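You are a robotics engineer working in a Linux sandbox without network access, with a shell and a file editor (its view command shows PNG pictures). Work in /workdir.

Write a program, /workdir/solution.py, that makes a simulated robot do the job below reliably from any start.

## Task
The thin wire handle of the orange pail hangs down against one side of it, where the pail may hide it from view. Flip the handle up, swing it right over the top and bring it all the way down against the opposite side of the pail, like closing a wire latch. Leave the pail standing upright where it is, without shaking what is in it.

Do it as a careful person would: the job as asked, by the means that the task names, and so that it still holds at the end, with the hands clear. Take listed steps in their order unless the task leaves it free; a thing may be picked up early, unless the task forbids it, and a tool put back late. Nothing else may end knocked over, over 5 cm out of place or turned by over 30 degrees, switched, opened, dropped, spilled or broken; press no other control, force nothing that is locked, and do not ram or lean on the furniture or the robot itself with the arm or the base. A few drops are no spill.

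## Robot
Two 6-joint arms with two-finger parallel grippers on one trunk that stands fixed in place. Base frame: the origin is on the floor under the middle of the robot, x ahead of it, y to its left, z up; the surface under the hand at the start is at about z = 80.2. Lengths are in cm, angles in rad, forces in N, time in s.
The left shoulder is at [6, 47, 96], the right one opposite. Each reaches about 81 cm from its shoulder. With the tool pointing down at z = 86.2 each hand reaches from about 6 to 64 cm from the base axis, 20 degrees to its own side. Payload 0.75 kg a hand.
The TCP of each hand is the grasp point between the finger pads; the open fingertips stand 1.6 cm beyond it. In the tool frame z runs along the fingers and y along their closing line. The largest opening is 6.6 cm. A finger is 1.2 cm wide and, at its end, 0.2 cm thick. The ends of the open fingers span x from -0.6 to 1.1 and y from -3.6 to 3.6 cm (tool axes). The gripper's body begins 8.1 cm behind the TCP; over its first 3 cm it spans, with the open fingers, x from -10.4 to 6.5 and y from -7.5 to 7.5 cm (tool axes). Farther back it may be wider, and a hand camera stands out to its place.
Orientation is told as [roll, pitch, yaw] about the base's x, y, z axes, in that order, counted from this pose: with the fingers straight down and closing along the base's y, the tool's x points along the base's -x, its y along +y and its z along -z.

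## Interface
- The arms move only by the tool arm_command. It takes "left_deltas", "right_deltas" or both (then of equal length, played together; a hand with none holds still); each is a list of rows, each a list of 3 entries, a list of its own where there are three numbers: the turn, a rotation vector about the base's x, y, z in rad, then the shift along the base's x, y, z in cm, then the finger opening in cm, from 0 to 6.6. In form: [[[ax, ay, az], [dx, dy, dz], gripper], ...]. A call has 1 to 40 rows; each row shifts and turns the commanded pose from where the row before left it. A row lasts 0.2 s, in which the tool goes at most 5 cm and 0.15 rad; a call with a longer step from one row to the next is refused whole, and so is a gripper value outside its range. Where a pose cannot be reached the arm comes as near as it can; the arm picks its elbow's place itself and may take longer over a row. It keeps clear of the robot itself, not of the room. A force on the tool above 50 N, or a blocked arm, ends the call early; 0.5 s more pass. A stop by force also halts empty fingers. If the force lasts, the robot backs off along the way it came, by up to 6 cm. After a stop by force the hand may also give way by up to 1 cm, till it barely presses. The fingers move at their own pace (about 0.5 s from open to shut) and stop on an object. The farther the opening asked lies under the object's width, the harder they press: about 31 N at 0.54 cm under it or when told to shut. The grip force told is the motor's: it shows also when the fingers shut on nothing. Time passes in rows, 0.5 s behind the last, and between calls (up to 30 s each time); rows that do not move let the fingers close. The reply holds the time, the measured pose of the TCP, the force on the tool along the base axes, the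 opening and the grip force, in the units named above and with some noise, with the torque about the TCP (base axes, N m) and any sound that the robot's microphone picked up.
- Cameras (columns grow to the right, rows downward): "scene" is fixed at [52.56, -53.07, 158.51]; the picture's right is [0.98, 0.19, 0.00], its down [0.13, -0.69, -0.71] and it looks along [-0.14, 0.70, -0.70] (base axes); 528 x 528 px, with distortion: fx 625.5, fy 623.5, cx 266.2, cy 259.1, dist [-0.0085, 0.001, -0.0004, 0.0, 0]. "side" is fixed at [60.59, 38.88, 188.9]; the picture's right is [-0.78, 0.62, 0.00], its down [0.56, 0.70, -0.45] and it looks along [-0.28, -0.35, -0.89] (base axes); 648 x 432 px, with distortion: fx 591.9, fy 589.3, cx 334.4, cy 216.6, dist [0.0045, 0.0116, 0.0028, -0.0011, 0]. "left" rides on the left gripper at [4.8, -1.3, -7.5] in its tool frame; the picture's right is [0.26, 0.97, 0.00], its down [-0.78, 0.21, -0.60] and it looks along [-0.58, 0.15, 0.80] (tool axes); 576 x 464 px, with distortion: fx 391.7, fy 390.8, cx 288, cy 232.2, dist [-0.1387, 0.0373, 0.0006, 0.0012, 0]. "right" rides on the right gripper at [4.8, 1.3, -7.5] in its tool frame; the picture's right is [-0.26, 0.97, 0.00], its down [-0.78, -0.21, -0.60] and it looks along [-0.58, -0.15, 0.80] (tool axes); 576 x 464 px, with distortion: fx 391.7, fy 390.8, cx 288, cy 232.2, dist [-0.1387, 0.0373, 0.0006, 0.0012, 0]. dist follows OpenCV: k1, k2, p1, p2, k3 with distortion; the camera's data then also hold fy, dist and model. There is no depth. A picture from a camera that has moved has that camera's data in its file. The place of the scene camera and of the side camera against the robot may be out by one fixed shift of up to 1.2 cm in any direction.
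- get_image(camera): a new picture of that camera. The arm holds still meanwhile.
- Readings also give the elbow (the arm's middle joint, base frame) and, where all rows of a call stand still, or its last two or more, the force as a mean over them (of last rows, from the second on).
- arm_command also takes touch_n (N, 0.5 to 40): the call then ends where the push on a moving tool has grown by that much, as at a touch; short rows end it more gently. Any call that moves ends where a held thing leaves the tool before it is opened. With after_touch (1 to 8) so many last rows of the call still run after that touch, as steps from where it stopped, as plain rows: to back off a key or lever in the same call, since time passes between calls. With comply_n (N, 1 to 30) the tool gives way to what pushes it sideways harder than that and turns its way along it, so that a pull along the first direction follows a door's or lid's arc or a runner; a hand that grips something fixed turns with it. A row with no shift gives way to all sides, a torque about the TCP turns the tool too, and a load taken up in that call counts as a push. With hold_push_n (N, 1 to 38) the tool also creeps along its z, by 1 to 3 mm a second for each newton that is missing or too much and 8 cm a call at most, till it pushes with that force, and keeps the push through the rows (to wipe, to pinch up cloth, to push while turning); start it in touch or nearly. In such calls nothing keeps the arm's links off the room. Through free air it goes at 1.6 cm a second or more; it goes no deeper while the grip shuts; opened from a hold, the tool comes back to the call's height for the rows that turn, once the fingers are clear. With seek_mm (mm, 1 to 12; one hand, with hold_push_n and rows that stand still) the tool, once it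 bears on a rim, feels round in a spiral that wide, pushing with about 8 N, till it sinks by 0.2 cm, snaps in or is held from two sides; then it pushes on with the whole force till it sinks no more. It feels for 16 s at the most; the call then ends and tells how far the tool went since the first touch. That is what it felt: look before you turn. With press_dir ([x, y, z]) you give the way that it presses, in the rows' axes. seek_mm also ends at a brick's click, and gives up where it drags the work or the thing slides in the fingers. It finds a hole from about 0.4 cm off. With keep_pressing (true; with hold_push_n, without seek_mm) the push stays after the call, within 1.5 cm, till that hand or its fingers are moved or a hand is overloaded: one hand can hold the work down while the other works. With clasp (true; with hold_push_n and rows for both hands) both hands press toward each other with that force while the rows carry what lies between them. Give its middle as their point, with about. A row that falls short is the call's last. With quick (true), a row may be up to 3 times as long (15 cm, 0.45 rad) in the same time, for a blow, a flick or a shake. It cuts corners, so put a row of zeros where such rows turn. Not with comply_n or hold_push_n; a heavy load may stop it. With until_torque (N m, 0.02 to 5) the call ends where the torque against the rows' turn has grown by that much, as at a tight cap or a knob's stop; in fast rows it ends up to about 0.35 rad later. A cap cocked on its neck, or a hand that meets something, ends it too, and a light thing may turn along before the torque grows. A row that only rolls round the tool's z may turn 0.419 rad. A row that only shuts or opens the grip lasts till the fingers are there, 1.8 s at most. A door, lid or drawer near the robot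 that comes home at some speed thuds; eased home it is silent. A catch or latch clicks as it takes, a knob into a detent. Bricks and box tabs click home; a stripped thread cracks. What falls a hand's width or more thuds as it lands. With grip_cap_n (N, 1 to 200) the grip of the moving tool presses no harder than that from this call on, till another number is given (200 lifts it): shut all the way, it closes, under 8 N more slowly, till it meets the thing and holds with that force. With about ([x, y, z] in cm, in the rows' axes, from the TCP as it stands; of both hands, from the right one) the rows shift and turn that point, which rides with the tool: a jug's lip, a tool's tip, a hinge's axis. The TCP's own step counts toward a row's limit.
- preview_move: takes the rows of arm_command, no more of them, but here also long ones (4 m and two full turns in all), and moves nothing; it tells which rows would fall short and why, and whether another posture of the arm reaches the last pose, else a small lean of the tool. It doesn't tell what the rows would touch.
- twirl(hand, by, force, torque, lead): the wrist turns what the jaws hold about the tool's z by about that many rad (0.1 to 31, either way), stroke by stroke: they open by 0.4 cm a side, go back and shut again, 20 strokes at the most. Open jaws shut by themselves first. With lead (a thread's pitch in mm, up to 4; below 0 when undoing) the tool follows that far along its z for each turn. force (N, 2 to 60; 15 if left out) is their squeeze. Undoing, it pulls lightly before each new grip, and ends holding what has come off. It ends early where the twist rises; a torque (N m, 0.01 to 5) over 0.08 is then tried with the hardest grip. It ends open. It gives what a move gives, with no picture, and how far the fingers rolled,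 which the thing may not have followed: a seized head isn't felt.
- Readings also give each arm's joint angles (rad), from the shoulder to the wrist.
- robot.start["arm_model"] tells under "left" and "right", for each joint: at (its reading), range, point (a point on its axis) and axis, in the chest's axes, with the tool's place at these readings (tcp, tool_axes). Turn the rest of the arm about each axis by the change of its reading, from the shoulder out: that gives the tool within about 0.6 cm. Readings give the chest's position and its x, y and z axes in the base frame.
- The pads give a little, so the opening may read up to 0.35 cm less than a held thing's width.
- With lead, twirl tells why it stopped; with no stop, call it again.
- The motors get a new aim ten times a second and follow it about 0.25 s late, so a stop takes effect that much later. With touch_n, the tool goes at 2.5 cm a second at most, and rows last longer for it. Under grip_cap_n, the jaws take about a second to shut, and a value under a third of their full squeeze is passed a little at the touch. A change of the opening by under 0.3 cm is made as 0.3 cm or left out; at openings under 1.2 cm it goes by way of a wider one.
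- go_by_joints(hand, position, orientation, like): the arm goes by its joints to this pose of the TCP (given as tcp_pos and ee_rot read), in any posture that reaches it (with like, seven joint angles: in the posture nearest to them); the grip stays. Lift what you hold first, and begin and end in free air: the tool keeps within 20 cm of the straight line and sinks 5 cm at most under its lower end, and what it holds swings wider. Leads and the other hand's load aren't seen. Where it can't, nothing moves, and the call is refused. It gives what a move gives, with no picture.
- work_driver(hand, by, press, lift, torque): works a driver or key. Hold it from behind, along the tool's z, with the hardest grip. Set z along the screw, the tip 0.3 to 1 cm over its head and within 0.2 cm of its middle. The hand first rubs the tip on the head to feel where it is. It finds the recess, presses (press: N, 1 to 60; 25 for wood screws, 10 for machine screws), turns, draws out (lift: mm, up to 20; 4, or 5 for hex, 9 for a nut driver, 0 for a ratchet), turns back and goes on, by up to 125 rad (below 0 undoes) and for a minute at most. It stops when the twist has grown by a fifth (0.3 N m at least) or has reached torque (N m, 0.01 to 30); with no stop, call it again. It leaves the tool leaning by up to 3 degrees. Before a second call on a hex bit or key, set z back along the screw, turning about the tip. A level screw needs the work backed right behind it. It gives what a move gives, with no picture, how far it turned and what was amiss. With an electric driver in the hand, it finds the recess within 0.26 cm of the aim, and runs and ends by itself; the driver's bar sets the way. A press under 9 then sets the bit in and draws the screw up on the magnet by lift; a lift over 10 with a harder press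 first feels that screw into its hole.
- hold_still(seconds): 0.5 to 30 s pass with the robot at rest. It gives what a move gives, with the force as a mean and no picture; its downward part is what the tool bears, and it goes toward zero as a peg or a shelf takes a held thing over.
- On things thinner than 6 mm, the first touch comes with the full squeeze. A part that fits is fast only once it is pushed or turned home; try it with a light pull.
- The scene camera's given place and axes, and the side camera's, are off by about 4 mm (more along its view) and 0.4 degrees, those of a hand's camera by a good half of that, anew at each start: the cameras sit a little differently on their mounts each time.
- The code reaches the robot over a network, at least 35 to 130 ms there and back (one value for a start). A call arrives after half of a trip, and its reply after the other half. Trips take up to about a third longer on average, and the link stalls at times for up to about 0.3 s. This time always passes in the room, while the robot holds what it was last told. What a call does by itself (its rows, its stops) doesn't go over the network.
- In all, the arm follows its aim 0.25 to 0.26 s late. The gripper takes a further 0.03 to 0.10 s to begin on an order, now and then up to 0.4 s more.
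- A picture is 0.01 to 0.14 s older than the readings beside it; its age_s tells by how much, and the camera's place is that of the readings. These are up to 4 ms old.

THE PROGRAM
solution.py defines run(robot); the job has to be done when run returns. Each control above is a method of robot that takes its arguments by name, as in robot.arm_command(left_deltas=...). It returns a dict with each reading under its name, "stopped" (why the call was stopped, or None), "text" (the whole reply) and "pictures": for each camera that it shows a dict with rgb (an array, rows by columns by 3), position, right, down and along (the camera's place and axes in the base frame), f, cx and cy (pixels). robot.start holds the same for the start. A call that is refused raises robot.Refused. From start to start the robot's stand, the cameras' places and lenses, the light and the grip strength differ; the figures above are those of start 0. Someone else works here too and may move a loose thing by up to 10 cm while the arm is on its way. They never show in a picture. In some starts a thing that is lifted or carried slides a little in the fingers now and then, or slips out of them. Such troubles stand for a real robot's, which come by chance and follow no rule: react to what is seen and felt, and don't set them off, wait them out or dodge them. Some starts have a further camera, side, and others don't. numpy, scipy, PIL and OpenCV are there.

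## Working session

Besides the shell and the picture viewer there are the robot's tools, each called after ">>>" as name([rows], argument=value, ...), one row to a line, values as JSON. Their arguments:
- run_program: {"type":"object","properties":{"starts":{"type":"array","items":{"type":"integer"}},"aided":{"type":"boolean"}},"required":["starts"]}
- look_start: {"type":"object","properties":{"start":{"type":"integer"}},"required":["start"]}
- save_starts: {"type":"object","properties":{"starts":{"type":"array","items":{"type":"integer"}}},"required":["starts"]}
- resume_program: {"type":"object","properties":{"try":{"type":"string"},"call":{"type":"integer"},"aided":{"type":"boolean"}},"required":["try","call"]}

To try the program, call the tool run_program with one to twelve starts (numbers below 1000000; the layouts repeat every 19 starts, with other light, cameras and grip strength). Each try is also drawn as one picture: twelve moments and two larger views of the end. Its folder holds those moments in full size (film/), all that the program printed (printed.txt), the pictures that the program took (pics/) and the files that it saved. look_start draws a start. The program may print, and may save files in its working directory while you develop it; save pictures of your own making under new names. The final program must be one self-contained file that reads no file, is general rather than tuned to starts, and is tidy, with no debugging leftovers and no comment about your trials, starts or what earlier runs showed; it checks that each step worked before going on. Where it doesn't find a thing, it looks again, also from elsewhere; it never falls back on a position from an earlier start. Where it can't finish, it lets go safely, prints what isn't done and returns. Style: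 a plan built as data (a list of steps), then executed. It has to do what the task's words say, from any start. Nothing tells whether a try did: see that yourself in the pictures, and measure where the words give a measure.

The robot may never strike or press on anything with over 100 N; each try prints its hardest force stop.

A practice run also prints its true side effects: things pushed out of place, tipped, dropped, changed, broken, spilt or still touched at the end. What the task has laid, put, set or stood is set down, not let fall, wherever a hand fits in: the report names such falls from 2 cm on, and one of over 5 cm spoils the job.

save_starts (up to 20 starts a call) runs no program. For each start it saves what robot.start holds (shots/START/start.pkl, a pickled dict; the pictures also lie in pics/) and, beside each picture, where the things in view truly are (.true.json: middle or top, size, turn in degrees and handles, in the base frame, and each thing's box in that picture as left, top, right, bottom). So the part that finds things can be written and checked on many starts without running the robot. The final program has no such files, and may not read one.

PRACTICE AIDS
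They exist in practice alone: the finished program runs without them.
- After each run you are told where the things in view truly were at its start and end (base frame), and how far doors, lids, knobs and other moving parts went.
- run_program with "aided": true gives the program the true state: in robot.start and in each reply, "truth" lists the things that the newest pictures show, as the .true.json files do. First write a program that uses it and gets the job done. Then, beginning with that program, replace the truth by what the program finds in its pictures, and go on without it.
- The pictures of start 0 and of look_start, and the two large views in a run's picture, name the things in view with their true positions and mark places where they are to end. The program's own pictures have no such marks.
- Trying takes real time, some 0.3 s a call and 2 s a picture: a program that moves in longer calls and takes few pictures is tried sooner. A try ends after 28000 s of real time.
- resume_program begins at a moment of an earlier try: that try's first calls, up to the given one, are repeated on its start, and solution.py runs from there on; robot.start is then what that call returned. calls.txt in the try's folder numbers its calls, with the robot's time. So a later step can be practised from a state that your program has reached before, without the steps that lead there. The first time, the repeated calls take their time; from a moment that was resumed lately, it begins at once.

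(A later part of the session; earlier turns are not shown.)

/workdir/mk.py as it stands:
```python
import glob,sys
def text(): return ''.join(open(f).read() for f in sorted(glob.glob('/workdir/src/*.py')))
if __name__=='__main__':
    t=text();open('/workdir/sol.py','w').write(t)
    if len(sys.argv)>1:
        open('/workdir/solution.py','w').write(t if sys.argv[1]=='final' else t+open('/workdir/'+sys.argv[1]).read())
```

```bash
cd /workdir && cat src/d_pail.py src/e_arm.py
```

```text
# ---------------------------------------------------------------- finding the pail
# The state holds the hinge's middle (in the terms of the tool's readings), the
# pail's yaw, the bail's angle, and the turn from the hand's true to its read orientation.

CENTRE, YAW, BAIL, TWIST = slice(0, 3), 3, 4, slice(5, 8)
WIDE_SEARCH, CLOSE_SEARCH = (1.5, 1.0, 0.6, 0.4, 0.25, 0.2), (0.8, 0.6, 0.4, 0.25, 0.2)


def spread(centre, yaw, bail, twist):
    """A covariance of the state from standard deviations (cm, degrees)."""
    return np.diag(np.r_[np.broadcast_to(centre, 3), yaw * DEG, bail * DEG, [twist * DEG] * 3] ** 2)


def pail_pose(view, state):
    """The pail's origin and axes as they appear to a camera at its told place."""
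    origin, axes = state[CENTRE], rotation(state[YAW] * Z)
    if view.tool is None:
        return origin, axes
    twist = rotation(state[TWIST])
    return view.tool[0] + twist @ (origin - view.tool[0]), twist @ axes


def pail_model(view, with_wire):
    def model(state):
        origin, axes = pail_pose(view, state)
        eye = (view.position - origin) @ axes
        outline = body_outline(eye)
        if with_wire:
            outline = Outline(*map(np.concatenate, zip(outline, wire_outline(eye, state[BAIL]))))
        on_wire = (outline.kinds == WIRE)[:, None]

        def place(other, points):
            origin, axes = pail_pose(view, other)
            swung = points @ rotation((other[BAIL] - state[BAIL]) * Y).T
            return origin + np.where(on_wire, swung, points) @ axes.T
        return outline, place
    return model


# body and wire count the outline's points that agree with the picture; share is
# their part of those that should show, and band counts those on the orange band.
Sighting = namedtuple("Sighting", "state covariance body band wire share")


def fit_pail(view, start, prior, covariance, reaches, with_wire):
    state, after, shown, agree = fit_lines(view, pail_model(view, with_wire), start, prior, covariance, reaches)
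    body = np.sum(agree != WIRE)
    return Sighting(state, after, body, np.sum(agree == ORANGE_EDGE), np.sum(agree == WIRE),
                    body / max(np.sum(shown != WIRE), 1))


def rim_candidates(view, count=4):
    """Places on the bench over which the picture shows a ring like the pail's rim."""
    cell, hinge_z = 0.3, BENCH_Z + HINGE_HEIGHT
    xs, ys = np.arange(15, 105, cell), np.arange(-70, 70, cell)
    plane = np.stack(np.broadcast_arrays(xs[None], ys[:, None], hinge_z + RIM_Z), -1)
    pixels = view.project(plane)
    light = cv2.GaussianBlur(view.sample(view.light, pixels), (0, 0), 1.0)
    clear = cv2.erode(view.sample(view.clear, pixels, 0), np.ones((7, 7), np.uint8))
    slope = np.stack(np.gradient(light)[::-1], -1)
    slope *= (clear / (np.linalg.norm(slope, axis=-1) + 0.02))[..., None]
    ticks = np.arange(-35, 36) * cell
    offsets = np.stack(np.meshgrid(ticks, ticks), -1)
    near_rim = np.exp(-((np.linalg.norm(offsets, axis=-1) - RIM_INNER) / 0.35) ** 2)
    kernel = unit(offsets) * near_rim[..., None]
    score = sum(cv2.filter2D(slope[..., k], -1, kernel[..., k], borderType=cv2.BORDER_CONSTANT) for k in (0, 1))
    places = []
    for _ in range(count):
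        row, column = np.unravel_index(score.argmax(), score.shape)
        places.append([xs[column], ys[row], hinge_z])
        cv2.circle(score, (int(column), int(row)), 8, float(score.min()), -1)
    return places


def find_pail(view):
    """The pail's body, searched for over the whole bench in one picture; None if it is not there."""
    sightings = []
    for place in rim_candidates(view):
        state = np.r_[place, 0, BAIL_REST, 0, 0, 0]
        sightings.append(fit_pail(view, state, state, spread([4, 4, 1.5], 1, 1, 4), (1.2, 0.8, 0.5, 0.3), False))
    best = max(sightings, key=lambda sighting: sighting.body + sighting.band)
    return best if best.body >= 70 and best.share > 0.45 else None


def recognise_pail(view, state, covariance):
    """The pail's body near its expected place in a hand's picture; None if it is not there."""
    turns = np.arange(-12, 13, 3) * DEG
    starts = [state + np.r_[np.zeros(5), tilt * view.axes[0] + pan * view.axes[1]] for tilt in turns for pan in turns]
    best = max((fit_pail(view, start, state, covariance, WIDE_SEARCH, False) for start in starts),
               key=lambda sighting: sighting.body)
    return best if best.body >= 90 and best.share > 0.45 and np.linalg.norm(best.state[TWIST]) < 11 * DEG else None


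def wire_evidence(view, state):
    """How many points of the wire the picture shows where the state has them."""
    origin, axes = pail_pose(view, state)
    outline = wire_outline((view.position - origin) @ axes, state[BAIL])
    if not len(outline.kinds):
        return 0
    return match_lines(view, outline, lambda points: origin + points @ axes.T, 0.3).found.sum()


def find_bail(sighted, known_yaw):
    """The yaw and the bail's angle that best explain some (view, state) pairs; None if no wire shows.

    The bail hangs on either side at any yaw, or it was left standing near the top.
    """
    guesses = [(yaw, side * BAIL_REST) for side in (1, -1) for yaw in np.arange(-90, 90, 2) * DEG]
    guesses += [(known_yaw, angle) for angle in np.arange(-20, 21, 2) * DEG]
    evidence = gaussian_filter1d([sum(wire_evidence(view, np.r_[state[CENTRE], guess, state[TWIST]])
                                      for view, state in sighted) for guess in guesses], 0.7, output=float)
    return guesses[evidence.argmax()] if evidence.max() > 9 else None


# ---------------------------------------------------------------- the arm

FINGERS_DOWN = np.diag([-1.0, 1.0, -1.0])   # the tool's axes at roll = pitch = yaw = 0
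TURN_LENGTH = 15.0                          # cm of travel that count as much as a turn of 1 rad
ROW_SHIFT, ROW_TURN, CALL_ROWS = 4.0, 0.13, 40
LEAST_MOVE, MOST_LAG = 0.06, 6 * DEG


class Arm:
    """One arm, moved in joint space.

    A joint with friction stops short of its command by a lag that depends on the
    way it last moved.  Both lags are learnt from the readings and added in advance.
    """

    def __init__(self, robot, name):
        self.robot, self.name = robot, name
        model = robot.start["arm_model"][name]
        chest, chest_axes = np.array(robot.start["chest position"]), np.array(robot.start["chest axes"])
        self.start_joints = np.array(model["at"])
        self.limits = np.array(model["range"]).T
        self.pivots = chest + np.array(model["point"]) @ chest_axes
        self.joint_axes = np.array(model["axis"]) @ chest_axes
        self.start_tool = (chest + np.array(model["tcp"]) @ chest_axes,
                           Rotation.from_matrix((np.array(model["tool_axes"]) @ chest_axes).T).as_matrix())
        self.shoulder = self.pivots[1]
        self.lags = np.zeros((2, len(self.start_joints)))       # going down, going up
        self.heading = np.zeros(len(self.start_joints), int)
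        self._read(robot.start)
        self.command = self.tool

    def _read(self, reply):
        orientation = Rotation.from_euler("xyz", reply[self.name + "_ee_rot"]).as_matrix() @ FINGERS_DOWN
        self.tool = np.array(reply[self.name + "_tcp_pos"]), orientation
        self.opening = reply[self.name + "_opening"]
        self.joints = self.solve(self.tool, reply[self.name + "_joint angles"])[0]

    def forward(self, joints):
        """The tool's pose at these joint angles, and its Jacobian."""
        turn, shift, pivots, axes = np.eye(3), np.zeros(3), [], []
        turns = rotation(self.joint_axes * (joints - self.start_joints)[:, None])
        for pivot, axis, own in zip(self.pivots, self.joint_axes, turns):
            pivots.append(turn @ pivot + shift)
            axes.append(turn @ axis)
            shift, turn = shift + turn @ (pivot - own @ pivot), turn @ own
        tcp = turn @ self.start_tool[0] + shift
        jacobian = np.hstack([np.cross(axes, tcp - pivots), TURN_LENGTH * np.array(axes)]).T
        return (tcp, turn @ self.start_tool[1]), jacobian

    def solve(self, pose, near):
        """Joint angles for a pose in the posture of near, and by how much they miss it."""
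        joints = np.array(near, float)
        for _ in range(60):
            (tcp, axes), jacobian = self.forward(joints)
            miss = np.r_[pose[0] - tcp, TURN_LENGTH * rotation_vector(pose[1] @ axes.T)]
            if np.linalg.norm(miss) < 0.005:
                break
            change = jacobian.T @ np.linalg.solve(jacobian @ jacobian.T + 0.5 * np.eye(6), miss)
            joints = np.clip(joints + change / max(1, np.abs(change).max() / 0.3), *self.limits)
        return joints, np.linalg.norm(miss)

    def move(self, goal, opening, speed):
        """Go straight in joint space to goal, at about speed cm a second."""
        start, every = self.joints, np.arange(len(goal))
        (tcp, axes), jacobian = self.forward(goal)
        moving = np.abs(goal - start) * np.linalg.norm(jacobian, axis=0) > LEAST_MOVE
        turned = moving & ((goal > start) != self.heading)
        self.heading = np.where(turned, 1 - self.heading, self.heading)
        lag = self.lags[self.heading, every]
        length = max(np.linalg.norm(tcp - self.tool[0]),
                     TURN_LENGTH * np.linalg.norm(rotation_vector(axes @ self.tool[1].T)))
        progress = np.linspace(0, 1, int(length / (0.2 * speed)) + 2)
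        if length > 4:
            progress = (1 - np.cos(np.pi * progress)) / 2
        self._send([self.forward(start + lag + part * (goal - start))[0] for part in progress], opening)

        # A miss just after a turn tells of friction; any other, of a load that shifts both lags.
        miss = moving * (goal - self.joints)
        self.lags[self.heading, every] += np.where(turned, 0.9, 0.7) * miss
        self.lags[1 - self.heading, every] += np.where(turned, 0.0, 0.7) * miss
        self.lags = np.clip(self.lags, -MOST_LAG, MOST_LAG)

    def _send(self, poses, opening):
        rows = []
        for tcp, axes in poses:
            shift, turn = tcp - self.command[0], rotation_vector(axes @ self.command[1].T)
            count = int(max(np.linalg.norm(shift) / ROW_SHIFT, np.linalg.norm(turn) / ROW_TURN)) + 1
            rows += [[(turn / count).tolist(), (shift / count).tolist(), float(opening)]] * count
            self.command = tcp, axes
        for first in range(0, len(rows), CALL_ROWS):
            reply = self.robot.arm_command(**{self.name + "_deltas": rows[first:first + CALL_ROWS]})
            self._read(reply)
            if reply["stopped"]:
                self.command = self.tool
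                raise Trouble(f"the {self.name} arm was stopped: {reply['stopped']}")

    def reach(self, pose, opening, speed, within, near=None):
        """Bring the tool to a pose, and correct it till it is within that many cm."""
        goal, miss = self.solve(pose, self.joints if near is None else near)
        if miss > 0.3:
            raise Trouble(f"the {self.name} arm cannot reach there")
        for _ in range(5):
            self.move(goal, opening, speed)
            off = np.linalg.norm(self.tool[0] - pose[0])
            if off < within:
                return
        if off > within + 0.5:
            raise Trouble(f"the {self.name} hand stays {off:.1f} cm off its goal")
```

```bash
cd /workdir && cat src/f_fork.py src/g_job.py; cat ana.py con.py ovl.py
```

```text
# ---------------------------------------------------------------- the fork
# How the hand holds the wire at each angle of the bail.  The fingers point along the
# hinge, leaning toward +x and pitching down, and roll so that the tool's x points away
# from the hinge.  They cross the wire at radius from the hinge, reach past it by depth,
# and have it nearer to the finger that bears it by offset.

STANCES = np.array([
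    # angle radius depth  roll  lean pitch opening offset  (degrees, cm)
    [-139,    7.3,  0.8, -125,   -5,   14,    2.6,  -0.9],
    [-125,    7.9,  1.0, -116,   -5,   11,    2.4,  -0.8],
    [-90,     8.4,  1.0,  -86,    0,    9,    2.0,  -0.7],
    [-45,     8.6,  1.0,  -43,    4,   10,    1.6,  -0.5],
    [-12,     8.6,  1.0,  -12,    8,   11,    1.3,  -0.3],
    [12,      8.6,  1.0,   11,   10,   11,    1.3,   0.3],
    [45,      8.6,  1.1,   42,   13,   10,    1.6,   0.5],
    [90,      8.4,  1.1,   86,   15,    7,    2.0,   0.6],
    [125,     7.9,  1.1,  107,   15,   10,    2.5,   0.6],
    [139,     7.3,  0.8,  111,   15,   14,    2.7,  0.65],
]) * [DEG, 1, 1, DEG, DEG, DEG, 1, 1]

Stance = namedtuple("Stance", "angle radius depth roll lean pitch opening offset")

# The arm, the side of the pail that it works on (+1 is +y), and how much more
# than the table says it leans on the far side to get its wrist within reach.
Grip = namedtuple("Grip", "arm side stretch")


def stance_at(angle):
    return Stance(*(np.interp(angle, STANCES[:, 0], column) for column in STANCES.T))


def fork_pose(grip, state, angle, back=0.0):
    """The tool's pose for the bail at this angle, drawn back along the fingers by back."""
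    stance = stance_at(angle)
    lean = stance.lean + grip.stretch * np.clip(0.5 + angle / np.pi, 0, 1)
    level = X * np.sin(lean) - grip.side * Y * np.cos(lean)
    fingers = level * np.cos(stance.pitch) - Z * np.sin(stance.pitch)
    closing = unit(np.cross(fingers, bail_radial(stance.roll)))
    axes = np.column_stack([np.cross(closing, fingers), closing, fingers])
    phase = np.arcsin((stance.radius / BAIL_REACH) ** (1 / BAIL_FULLNESS))
    wire = bail_points(angle, phase) * [1, grip.side, 1]
    tcp = wire - axes @ [TIP_MIDDLE_X, -grip.side * stance.offset, TIP_Z - stance.depth + back]
    yaw = rotation(state[YAW] * Z)
    return state[CENTRE] + yaw @ tcp, rotation(state[TWIST]) @ yaw @ axes


# ---------------------------------------------------------------- the job

# Joint angles that serve either arm: fingers toward the middle, and fingers down to look over the bench.
SIDEWAYS_POSTURE = np.array([0.3, 0.7, 0.0, 1.2, 1.2, 1.2, 1.2])
LOOKOUTS = [np.array([turn, -0.25, 0.0, 1.35, 0.0, 1.7, 0.0]) for turn in (0.0, 0.5, 0.8, 1.1)]
LEAST_ELBOW_BEND, ROLL_RESERVE = 0.55, 7 * DEG
OVERVIEW_ANGLES, OVERVIEW_BACK = np.array([20, -30, 55]) * DEG, 18.0
FREE_SPEED, NEAR_SPEED, CARRY_SPEED = 12.0, 2.0, 3.0        # cm a second
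ATTEMPTS = 4


def steps_between(start, end, longest):
    return np.linspace(start, end, int(np.ceil(abs(end - start) / longest)) + 1)[1:]


def overview_posture(grip, state):
    """The joint angles at the first overview; None if the arm cannot do the whole swing in this way."""
    arm = grip.arm
    first, _ = arm.solve(fork_pose(grip, state, OVERVIEW_ANGLES[0], OVERVIEW_BACK), SIDEWAYS_POSTURE)
    for end in (BAIL_REST, -BAIL_REST):
        joints = first
        for angle in steps_between(OVERVIEW_ANGLES[0], end, 25 * DEG):
            joints, miss = arm.solve(fork_pose(grip, state, angle), joints)
            if miss > 0.05 or joints[3] < LEAST_ELBOW_BEND or abs(joints[-1]) > arm.limits[1, -1] - ROLL_RESERVE:
                return None
    return first


class Job:
    """What is known of the pail and of the working hand, and the steps that act on them."""

    def __init__(self, robot):
        self.robot = robot
        self.arms = {name: Arm(robot, name) for name in ("left", "right")}
        self.mount_shifts = {name: [] for name in self.arms}
        self.state, self.covariance = np.zeros(8), None
        self.seen_from = None               # the TCP at the last look
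        self.stood_at = None                # the pail's place when the wire was taken
        self.way = None                     # the sign of the bail's angle at the end
        self.grip = None
        self.angle = self.back = None       # the fork's place while the hand is at the pail
        self.done = False

    # -------- looking

    def view(self, camera):
        picture = self.robot.get_image(camera=camera)["pictures"][camera]
        if camera not in self.arms:
            return View(picture)
        arm, shifts = self.arms[camera], self.mount_shifts[camera]
        shift = fit_mount(View(picture, arm.tool, arm.opening)) if arm.opening > WIDE_OPEN - 0.3 else None
        if shift is not None:
            shifts.append(shift)
        return View(picture, arm.tool, arm.opening, np.median(shifts or [np.zeros(3)], axis=0))

    def search(self, cameras):
        """A (view, state) pair for each of these cameras that shows the pail."""
        views = [self.view(camera) for camera in cameras]
        return [(view, found.state) for view, found in zip(views, map(find_pail, views)) if found]

    def look(self, bail, doubt, reaches=CLOSE_SEARCH):
        """Refine the state by the hand's camera, and tell whether the wire shows near the angle bail.

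        doubt says in degrees how well that angle is known.
        """
        view = self.view(self.grip.arm.name)
        self.state[BAIL] = bail
        self.covariance[BAIL] = self.covariance[:, BAIL] = 0
        drift = spread(0.15 + 0.015 * np.linalg.norm(view.tool[0] - self.seen_from), 0.4, doubt, 0.4)
        sighting = fit_pail(view, self.state, self.state, self.covariance + drift, reaches, True)
        if sighting.share < 0.3:
            raise Trouble("the pail is not where it was")
        self.state, self.covariance, self.seen_from = sighting.state, sighting.covariance, view.tool[0]
        return sighting.wire >= 0 and abs(self.state[BAIL] - bail) < (1 + 2 * doubt) * DEG

    # -------- moving

    def place(self, angle, back, opening, speed, within, near=None):
        self.angle, self.back = angle, back
        self.grip.arm.reach(fork_pose(self.grip, self.state, angle, back), opening, speed, within, near)

    def circle(self, angle, back, within=4.0):
        """Go round the hinge with open fingers, clear of the pail."""
        for between in steps_between(self.angle, angle, 45 * DEG)[:-1]:
            self.place(between, max(back, self.back), WIDE_OPEN, FREE_SPEED, 4.0)
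        self.place(angle, back, WIDE_OPEN, min(back, FREE_SPEED), within)

    def swing(self, angle):
        """Go round the hinge with the wire between the fingers."""
        for between in steps_between(self.angle, angle, 10 * DEG):
            self.place(between, 0.0, stance_at(between).opening, CARRY_SPEED, 0.4)

    def draw_out(self):
        if self.back < 3:
            self.place(self.angle, 3.0, stance_at(self.angle).opening, NEAR_SPEED, 1.0)

    def retreat(self):
        """Take the hand straight back from the pail, and then to where it began."""
        if self.angle is not None:
            self.draw_out()
            self.place(self.angle, OVERVIEW_BACK, WIDE_OPEN, FREE_SPEED, 4.0)
            self.circle(OVERVIEW_ANGLES[0], OVERVIEW_BACK)
            self.grip.arm.move(self.grip.arm.start_joints, WIDE_OPEN, FREE_SPEED)
            self.angle = self.back = None

    # -------- steps

    def survey(self):
        fixed = [camera for camera in self.robot.start["pictures"] if camera not in self.arms]
        sighted, lookouts = self.search(fixed), list(LOOKOUTS)
        while not sighted:
            if not lookouts:
                raise Trouble("the pail is not to be seen")
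            posture = lookouts.pop(0)
            for arm in self.arms.values():
                arm.move(posture, WIDE_OPEN, FREE_SPEED)
            sighted = self.search(fixed) or self.search(self.arms)
        yaw, bail = find_bail(sighted, self.state[YAW]) or self.state[[YAW, BAIL]]
        self.state = np.r_[np.mean([state[CENTRE] for _, state in sighted], axis=0), yaw, bail, np.zeros(3)]
        self.covariance = spread(1.5 if sighted[0][0].tool is None else 4.0, 5, 0.5, 4)

    def come_beside(self):
        hands = [("left", 1), ("right", -1)][::1 if self.state[CENTRE][1] > 0 else -1]
        for stretch in np.arange(0, 21, 5) * DEG:
            for name, side in hands:
                self.grip = Grip(self.arms[name], side, stretch)
                posture = overview_posture(self.grip, self.state)
                if posture is not None:
                    return self.place(OVERVIEW_ANGLES[0], OVERVIEW_BACK, WIDE_OPEN, FREE_SPEED, 4.0, posture)
        raise Trouble("neither hand can follow the bail all the way round")

    def inspect(self):
        for angle in OVERVIEW_ANGLES:
            if angle != self.angle:
                self.circle(angle, OVERVIEW_BACK)
            view = self.view(self.grip.arm.name)
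            body = recognise_pail(view, self.state, self.covariance)
            bail = body and find_bail([(view, body.state)], self.state[YAW])
            if bail:
                break
        else:
            raise Trouble("the wire is not to be seen" if body else "the pail is not where it was")
        turned = abs(bail[0] - self.state[YAW]) > 15 * DEG
        self.state[[YAW, BAIL]] = body.state[[YAW, BAIL]] = bail
        if turned:
            raise Trouble("the hinge lies another way than it seemed")
        whole = fit_pail(view, body.state, self.state, self.covariance, CLOSE_SEARCH[2:], True)
        self.state, self.covariance, self.seen_from = whole.state, whole.covariance, view.tool[0]
        if self.stood_at is None:
            self.way = -np.sign(bail[1])
        self.done = bail[1] == self.way * BAIL_REST

    def hover(self, back, ahead=0):
        bail = self.state[BAIL]
        self.circle(bail + self.way * ahead * DEG, back, 0.1 * back)
        if not self.look(bail, 0.3, WIDE_SEARCH):
            raise Trouble("the wire is not where it was")

    def take(self):
        self.stood_at = self.state[CENTRE].copy()
        for back in (1.7, 0.0):
            self.place(self.angle, back, stance_at(self.angle).opening, NEAR_SPEED, 0.25)
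            if not self.look(self.angle, 2.0):
                raise Trouble("the wire is not between the fingers")

    def carry(self, angle):
        if self.way * self.angle >= angle * DEG:
            return
        self.swing(self.way * angle * DEG)
        if not self.look(self.angle, 3.0):
            self.swing(np.sign(self.angle) * BAIL_REST)     # sets it down if it is still there after all
            raise Trouble("the wire is not between the fingers")
        if np.linalg.norm(self.state[CENTRE] - self.stood_at) > 2.5:
            raise Trouble("the pail is being dragged along")

    def release(self):
        self.draw_out()
        self.circle(self.angle, 9.0)
        self.done = self.look(self.way * BAIL_REST, 1.5, WIDE_SEARCH)
        if not self.done:
            raise Trouble("the bail does not lie against the pail")


# Distances are in cm back from the wire; angles are in degrees, and grow the way that the bail goes.
PLAN = [
    ("find the pail", Job.survey, {}),
    ("bring a hand beside the pail", Job.come_beside, {}),
    ("find the bail", Job.inspect, {}),
    ("move to the wire", Job.hover, dict(back=14)),
    ("come nearer", Job.hover, dict(back=8)),
    ("rehearse the lift, to learn the arm's lags", Job.hover, dict(back=5, ahead=35)),
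    ("stop before the wire", Job.hover, dict(back=4)),
    ("take the wire between the fingers", Job.take, {}),
    ("flip the bail up", Job.carry, dict(angle=-120)),
    ("raise the bail past the rim", Job.carry, dict(angle=-80)),
    ("raise the bail toward the top", Job.carry, dict(angle=-35)),
    ("swing the bail over the top", Job.carry, dict(angle=35)),
    ("lower the bail to the rim", Job.carry, dict(angle=80)),
    ("lower the bail along the wall", Job.carry, dict(angle=120)),
    ("lay the bail against the wall", Job.carry, dict(angle=141)),
    ("draw the fingers out", Job.release, {}),
]


def run(robot):
    job = Job(robot)
    failures = (Trouble, robot.Refused)
    for _ in range(ATTEMPTS):
        for name, step, arguments in PLAN:
            try:
                step(job, **arguments)
            except failures as failure:
                print(f"Could not {name}: {failure}.")
                break
            if job.done:
                break
        try:
            job.retreat()
        except failures as failure:
            print(f"Could not take the hand away: {failure}.")
            break
        if job.done:
            break
    print("The bail lies against the opposite side of the pail." if job.done else
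          "Not done: the bail does not lie against the opposite side of the pail.")
import sys,pickle,glob,numpy as np
np.set_printoptions(precision=2,suppress=True,linewidth=170)
for run in sorted(glob.glob(f'/workdir/runs/{sys.argv[1]}*')):
    try: st,log=pickle.load(open(run+'/log.pkl','rb'))
    except Exception as e: print(run,e);continue
    n=0;last=None;out=[];T=0
    for e in log:
        if e[0]=='note':continue
        n+=1;r=e[2];T=r.get('time',T)
        t={x['name']:x for x in r.get('truth') or []}
        for l in r['text'].split('\n'):
            if any(w in l for w in('sound','hear','click','thud','stopped')):out.append(f'   #{n} {l}')
        if 'wire bail' in t:
            b=t['wire bail'];cur=np.r_[b['pivot'],b['axis']]
            if last is not None and np.abs(cur-last).max()>1e-6:out.append(f'   #{n} t={T} bail {-b["now"]} moved {cur-last}')
            last=cur
    print(run.split('/')[-1],'calls',n,'time',T);print('\n'.join(out))
import sys,pickle,glob,numpy as np
from sol import *
from kin import R_of
np.set_printoptions(precision=2,suppress=True,linewidth=170)
def contact(run):
    st,log=pickle.load(open(run+'/log.pkl','rb'));n=0;state=None;rows=[];last=None
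    for e in log:
        if e[0]=='note':
            if e[1][0]=='fit':state=e[1][4]
            continue
        n+=1
        if e[0]!='arm_command' or state is None:continue
        r=e[2];h=[k for k in e[1] if k.endswith('deltas')][0].split('_')[0];side=1 if h=='left' else -1
        b=[x for x in r['truth'] if x['name']=='wire bail']
        if not b:continue
        b=b[0];ang=-b['now']*DEG;tcp=np.array(r[h+'_tcp_pos']);R=rotation(-state[TWIST])@R_of(r[h+'_ee_rot']);g=r[h+'_opening']
        W=(state[CENTRE]+(bail_points(ang,np.linspace(.02,1.3,400))*[1,side,1])@rotation(state[YAW]*Z).T-tcp)@R
        cur=np.r_[b['pivot'],b['axis']];mv='' if last is None or np.abs(cur-last).max()<1e-6 else f' MOVED {cur-last}';last=cur
        if g>4:continue
        s=''
        for x in(-.6,.4,1.1):
            k=np.abs(W[:,0]-x).argmin();s+=f' | x {x}: back {TIP_Z-W[k,2]:5.2f} gap {(g/2-abs(W[k,1])-.17):5.2f}'
        print(f'#{n} bail {ang/DEG:6.1f}',s,mv)
for run in sys.argv[1:]:print(run);contact('/workdir/runs/'+run)
import sys,pickle,numpy as np,cv2
from PIL import Image
from sol import *
def fits(run):
    st,log=pickle.load(open(f'/workdir/runs/{run}/log.pkl','rb'));out=[];pic=None;n=0
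    for e in log:
        if e[0]!='note':n+=1
        if e[0]=='get_image':pic=e[2]['pictures'][e[1]['camera']];tr=e[2].get('truth')
        if e[0]=='note' and e[1][0]=='fit':
            _,start,prior,cov,state,tool,opening,pos=e[1]
            if tool is None:continue
            v=View(pic,tool,opening,tool[1].T@(pos-np.array(pic['position'])));out.append(dict(n=n,pic=pic,view=v,start=start,prior=prior,cov=cov,state=state,truth=tr))
    return out
def draw(v,pic,state,tag=''):
    im=np.array(pic['rgb']).copy()
    cs,_=cv2.findContours(1-v.clear,cv2.RETR_LIST,cv2.CHAIN_APPROX_NONE);cv2.drawContours(im,cs,-1,(0,120,255),1)
    o,place=pail_model(v,True)(state);m=match_lines(v,o,lambda p:place(state,p),0.2)
    for q,sh,f in zip(v.project(place(state,o.points)),m.shown,m.found):
        if sh:cv2.circle(im,(int(q[0]*16),int(q[1]*16)),28,(0,255,0) if f else(255,0,255),-1,cv2.LINE_AA,4)
    cv2.putText(im,tag,(4,16),0,.55,(255,255,0),1,cv2.LINE_AA);return im
def sheet(ims,cols=3,W=500):
    ims=[cv2.resize(i,(W,int(W*464/576)),interpolation=cv2.INTER_AREA) for i in ims]
    while len(ims)%cols:ims.append(0*ims[0])
    Image.fromarray(np.vstack([np.hstack(ims[i:i+cols]) for i in range(0,len(ims),cols)])).save('/workdir/viz/s.png')
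if __name__=='__main__':
    F=fits(sys.argv[1]);a,b=int(sys.argv[2]),int(sys.argv[3])
    sheet([draw(f['view'],f['pic'],f['state'],f"#{f['n']} bail {f['state'][BAIL]/DEG:.0f}") for f in F[a:b]],int(sys.argv[4]) if len(sys.argv)>4 else 3,int(sys.argv[5]) if len(sys.argv)>5 else 500)
```

```bash
cd /workdir && python3 mk.py dbg.py && python3 -c "import ast;ast.parse(open('solution.py').read());print('ok')"
```

```text
ok
```

>>> run_program(starts=[0,4,5,7], aided=true)

```text
start 0: the program ran to its end; ended at 106 s after 70 calls; force stops 0; side effects: none; picture: runs/007_start0/film.png
truly, at the start (base frame, cm): wire bail middle [62.0, -9.1, 90.6], turned to -139.0 degrees (shut 139.0, open 0.0); vice jaw middle [31.7, 75.7, 87.2], slid to 0.0 (shut 0.0, open 8.0); vice screw bar middle [24.2, 76.4, 84.8], turned to 0.0 degrees (shut 0.0, open 200.0)
truly, at the end (base frame, cm): wire bail middle [51.3, -8.2, 90.6], turned to 139.0 degrees (shut 139.0, open 0.0); vice jaw middle [31.7, 75.7, 87.2], slid to 0.0 (shut 0.0, open 8.0); vice screw bar middle [24.2, 76.4, 84.8], turned to 0.0 degrees (shut 0.0, open 200.0)
truly, parts that move: wire bail turns from 139 (shut) to 0 (open) degrees: -139 at the start, -139 to 139 on the way, 139 at the end; vice jaw slides from 0 (shut) to 80 (open) mm: 0 at the start, 0 to 0 on the way, 0 at the end; vice screw bar turns from 0 (shut) to 200 (open) degrees: 0 at the start, 0 to 0 on the way, 0 at the end
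ower the bail to the rim {'angle': 80}
      reach [0.4  0.6  0.43 0.31]
   look#52 t=73 body 41 wire 18 share 0.54 centre [56.7  -9.09 96.5 ] d [-0.09  0.   -0.13] yaw,bail,twist [ -5.48 -79.56  -0.52   0.99  -2.37] | true [56.7 -8.7 96.7] -4.6 -79.1
== lower the bail along the wall {'angle': 120}
   look#57 t=80 body 89 wire 26 share 0.84 centre [56.72 -9.08 96.43] d [ 0.02  0.02 -0.07] yaw,bail,twist [  -5.16 -121.34   -0.62    0.85   -2.08] | true [56.7 -8.7 96.7] -4.6 -121.1
== lay the bail against the wall {'angle': 141}
   look#61 t=84 body 79 wire 26 share 0.82 centre [56.74 -9.02 96.47] d [0.03 0.06 0.04] yaw,bail,twist [  -4.94 -139.12   -0.59    0.71   -2.06] | true [56.7 -8.7 96.7] -4.6 -139.0
== draw the fingers out {}
   look#64 t=89 body 94 wire 22 share 0.75 centre [56.76 -8.97 96.47] d [ 0.02  0.05 -0.  ] yaw,bail,twist [  -4.73 -139.09   -0.57    0.53   -2.  ] | true [56.7 -8.7 96.7] -4.6 -139.0
      reach [0.45]
The bail lies against the opposite side of the pail.
.........................................................................................................................................................................................................................................................................................................................................................................................................................................................................................................................................................................................................................................................................................................................................................................................................................................................................................................................................................................................................................................................................................................................................................................................................................................................................................................................................................................................................................................................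...................................................................................................

start 4: the program ran to its end; ended at 100 s after 67 calls; force stops 0; side effects: none; picture: runs/007_start4/film.png
truly, at the start (base frame, cm): wire bail middle [62.4, 15.2, 90.4], turned to -139.0 degrees (shut 139.0, open 0.0); paint pail middle [57.1, 14.5, 89.6], turned -83.0 degrees
truly, at the end (base frame, cm): wire bail middle [51.8, 13.9, 90.4], turned to 139.0 degrees (shut 139.0, open 0.0); paint pail middle [57.2, 14.4, 89.6], turned -84.0 degrees
truly, parts that move: wire bail turns from 139 (shut) to 0 (open) degrees: -139 at the start, -139 to 139 on the way, 139 at the end
rue [57.2 14.4 96.5] 6.3 -35.8
== lower the bail to the rim {'angle': 80}
   look#49 t=67 body 45 wire 16 share 0.60 centre [58.78 16.05 97.83] d [ 0.26  0.12 -0.13] yaw,bail,twist [  7.67 -79.41  -3.15  -3.22   1.67] | true [57.2 14.4 96.5] 6.3 -78.9
== lower the bail along the wall {'angle': 120}
   look#54 t=74 body 71 wire 27 share 0.67 centre [58.86 15.92 97.75] d [ 0.09 -0.13 -0.08] yaw,bail,twist [   7.54 -121.06   -3.18   -3.21    1.65] | true [57.2 14.4 96.5] 6.3 -121.0
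== lay the bail against the wall {'angle': 141}
   look#58 t=78 body 58 wire 24 share 0.64 centre [58.79 15.77 97.76] d [-0.07 -0.15  0.01] yaw,bail,twist [   7.33 -138.97   -3.29   -3.18    1.67] | true [57.2 14.4 96.5] 6.3 -139.0
== draw the fingers out {}
   look#61 t=82 body 102 wire 21 share 0.82 centre [58.78 15.73 97.83] d [-0.01 -0.04  0.07] yaw,bail,twist [   7.33 -139.11   -3.3    -3.69    1.57] | true [57.2 14.4 96.5] 6.3 -139.0
      reach [0.6]
The bail lies against the opposite side of the pail.
............................................................................................................................................................................................................................................................................................................................................................................................................................................................................................................................................................................................................................................................................................................................................................................................................................................................................................................................................................................................................................................................................................................................................................................................................................................................................................................................................................................................................................................................................................................................................................

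start 5: the program ran to its end; ended at 96 s after 65 calls; force stops 0; side effects: none; picture: runs/007_start5/film.png
truly, at the start (base frame, cm): wire bail middle [57.4, 8.7, 89.7], turned to -139.0 degrees (shut 139.0, open 0.0); paint pail middle [52.1, 8.9, 88.8], turned -92.0 degrees
truly, at the end (base frame, cm): wire bail middle [46.7, 9.0, 89.7], turned to 139.0 degrees (shut 139.0, open 0.0); paint pail middle [52.1, 8.9, 88.8], turned -92.0 degrees
truly, parts that move: wire bail turns from 139 (shut) to 0 (open) degrees: -139 at the start, -139 to 139 on the way, 139 at the end
2.1  8.9 95.8] -1.7 -34.2
== lower the bail to the rim {'angle': 80}
   look#47 t=65 body 54 wire 16 share 0.64 centre [50.37  7.74 94.54] d [-0.21 -0.05  0.13] yaw,bail,twist [ -2.56 -82.69   3.98   0.64  -2.54] | true [52.1  8.9 95.8] -1.7 -82.1
== lower the bail along the wall {'angle': 120}
   look#52 t=71 body 68 wire 30 share 0.71 centre [50.32  7.98 94.62] d [-0.05  0.24  0.08] yaw,bail,twist [  -2.91 -121.61    3.94    0.55   -2.82] | true [52.1  8.9 95.8] -1.7 -121.3
== lay the bail against the wall {'angle': 141}
   look#56 t=75 body 62 wire 23 share 0.68 centre [50.46  8.1  94.6 ] d [ 0.15  0.12 -0.01] yaw,bail,twist [  -2.83 -138.97    4.09    0.44   -2.84] | true [52.1  8.9 95.8] -1.7 -139.0
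== draw the fingers out {}
   look#59 t=79 body 101 wire 24 share 0.77 centre [50.5   7.99 94.65] d [ 0.04 -0.11  0.05] yaw,bail,twist [  -3.14 -138.88    4.07    0.91   -2.55] | true [52.1  8.9 95.8] -1.7 -139.0
      reach [0.52]
The bail lies against the opposite side of the pail.
............................................................................................................................................................................................................................................................................................................................................................................................................................................................................................................................................................................................................................................................................................................................................................................................................................................................................................................................................................................................................................................................................................................................................................................................................................................................................................................................................................................................................................................................................................................................................................

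start 7: the program ran to its end; ended at 103 s after 67 calls; force stops 0; side effects: none; picture: runs/007_start7/film.png
truly, at the start (base frame, cm): wire bail middle [60.7, -7.6, 89.8], turned to -139.0 degrees (shut 139.0, open 0.0); vice jaw middle [26.3, 75.7, 86.4], slid to 0.0 (shut 0.0, open 8.0); paint pail middle [55.4, -7.4, 89.0], turned -92.0 degrees
truly, at the end (base frame, cm): wire bail middle [50.1, -7.3, 89.8], turned to 139.0 degrees (shut 139.0, open 0.0); vice jaw middle [26.3, 75.7, 86.4], slid to 0.0 (shut 0.0, open 8.0); paint pail middle [55.4, -7.4, 89.0], turned -91.0 degrees
truly, parts that move: wire bail turns from 139 (shut) to 0 (open) degrees: -139 at the start, -139 to 139 on the way, 139 at the end; vice jaw slides from 0 (shut) to 80 (open) mm: 0 at the start, 0 to 0 on the way, 0 at the end
 [55.4 -7.4 95.9] -1.1 -34.2
== lower the bail to the rim {'angle': 80}
   look#49 t=71 body 54 wire 20 share 0.67 centre [55.96 -8.04 96.02] d [-0.01 -0.05  0.01] yaw,bail,twist [ -2.36 -79.98   0.15   2.52  -2.1 ] | true [55.4 -7.4 95.9] -1.1 -79.4
== lower the bail along the wall {'angle': 120}
   look#54 t=77 body 95 wire 30 share 0.86 centre [55.96 -7.97 95.99] d [ 0.    0.07 -0.03] yaw,bail,twist [  -2.44 -120.94   -0.2     2.36   -2.12] | true [55.4 -7.4 95.9] -1.1 -120.6
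== lay the bail against the wall {'angle': 141}
   look#58 t=82 body 88 wire 26 share 0.85 centre [55.99 -7.9  96.01] d [0.03 0.07 0.02] yaw,bail,twist [  -2.28 -139.06   -0.17    2.18   -2.17] | true [55.4 -7.4 95.9] -1.1 -139.0
== draw the fingers out {}
   look#61 t=86 body 104 wire 24 share 0.78 centre [56.05 -7.85 96.01] d [ 0.06  0.06 -0.01] yaw,bail,twist [  -1.86 -139.     -0.17    1.89   -2.43] | true [55.4 -7.4 95.9] -1.1 -139.0
      reach [0.62]
The bail lies against the opposite side of the pail.
............................................................................................................................................................................................................................................................................................................................................................................................................................................................................................................................................................................................................................................................................................................................................................................................................................................................................................................................................................................................................................................................................................................................................................................................................................................................................................................................................................................................................................................................................................................................................................
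```

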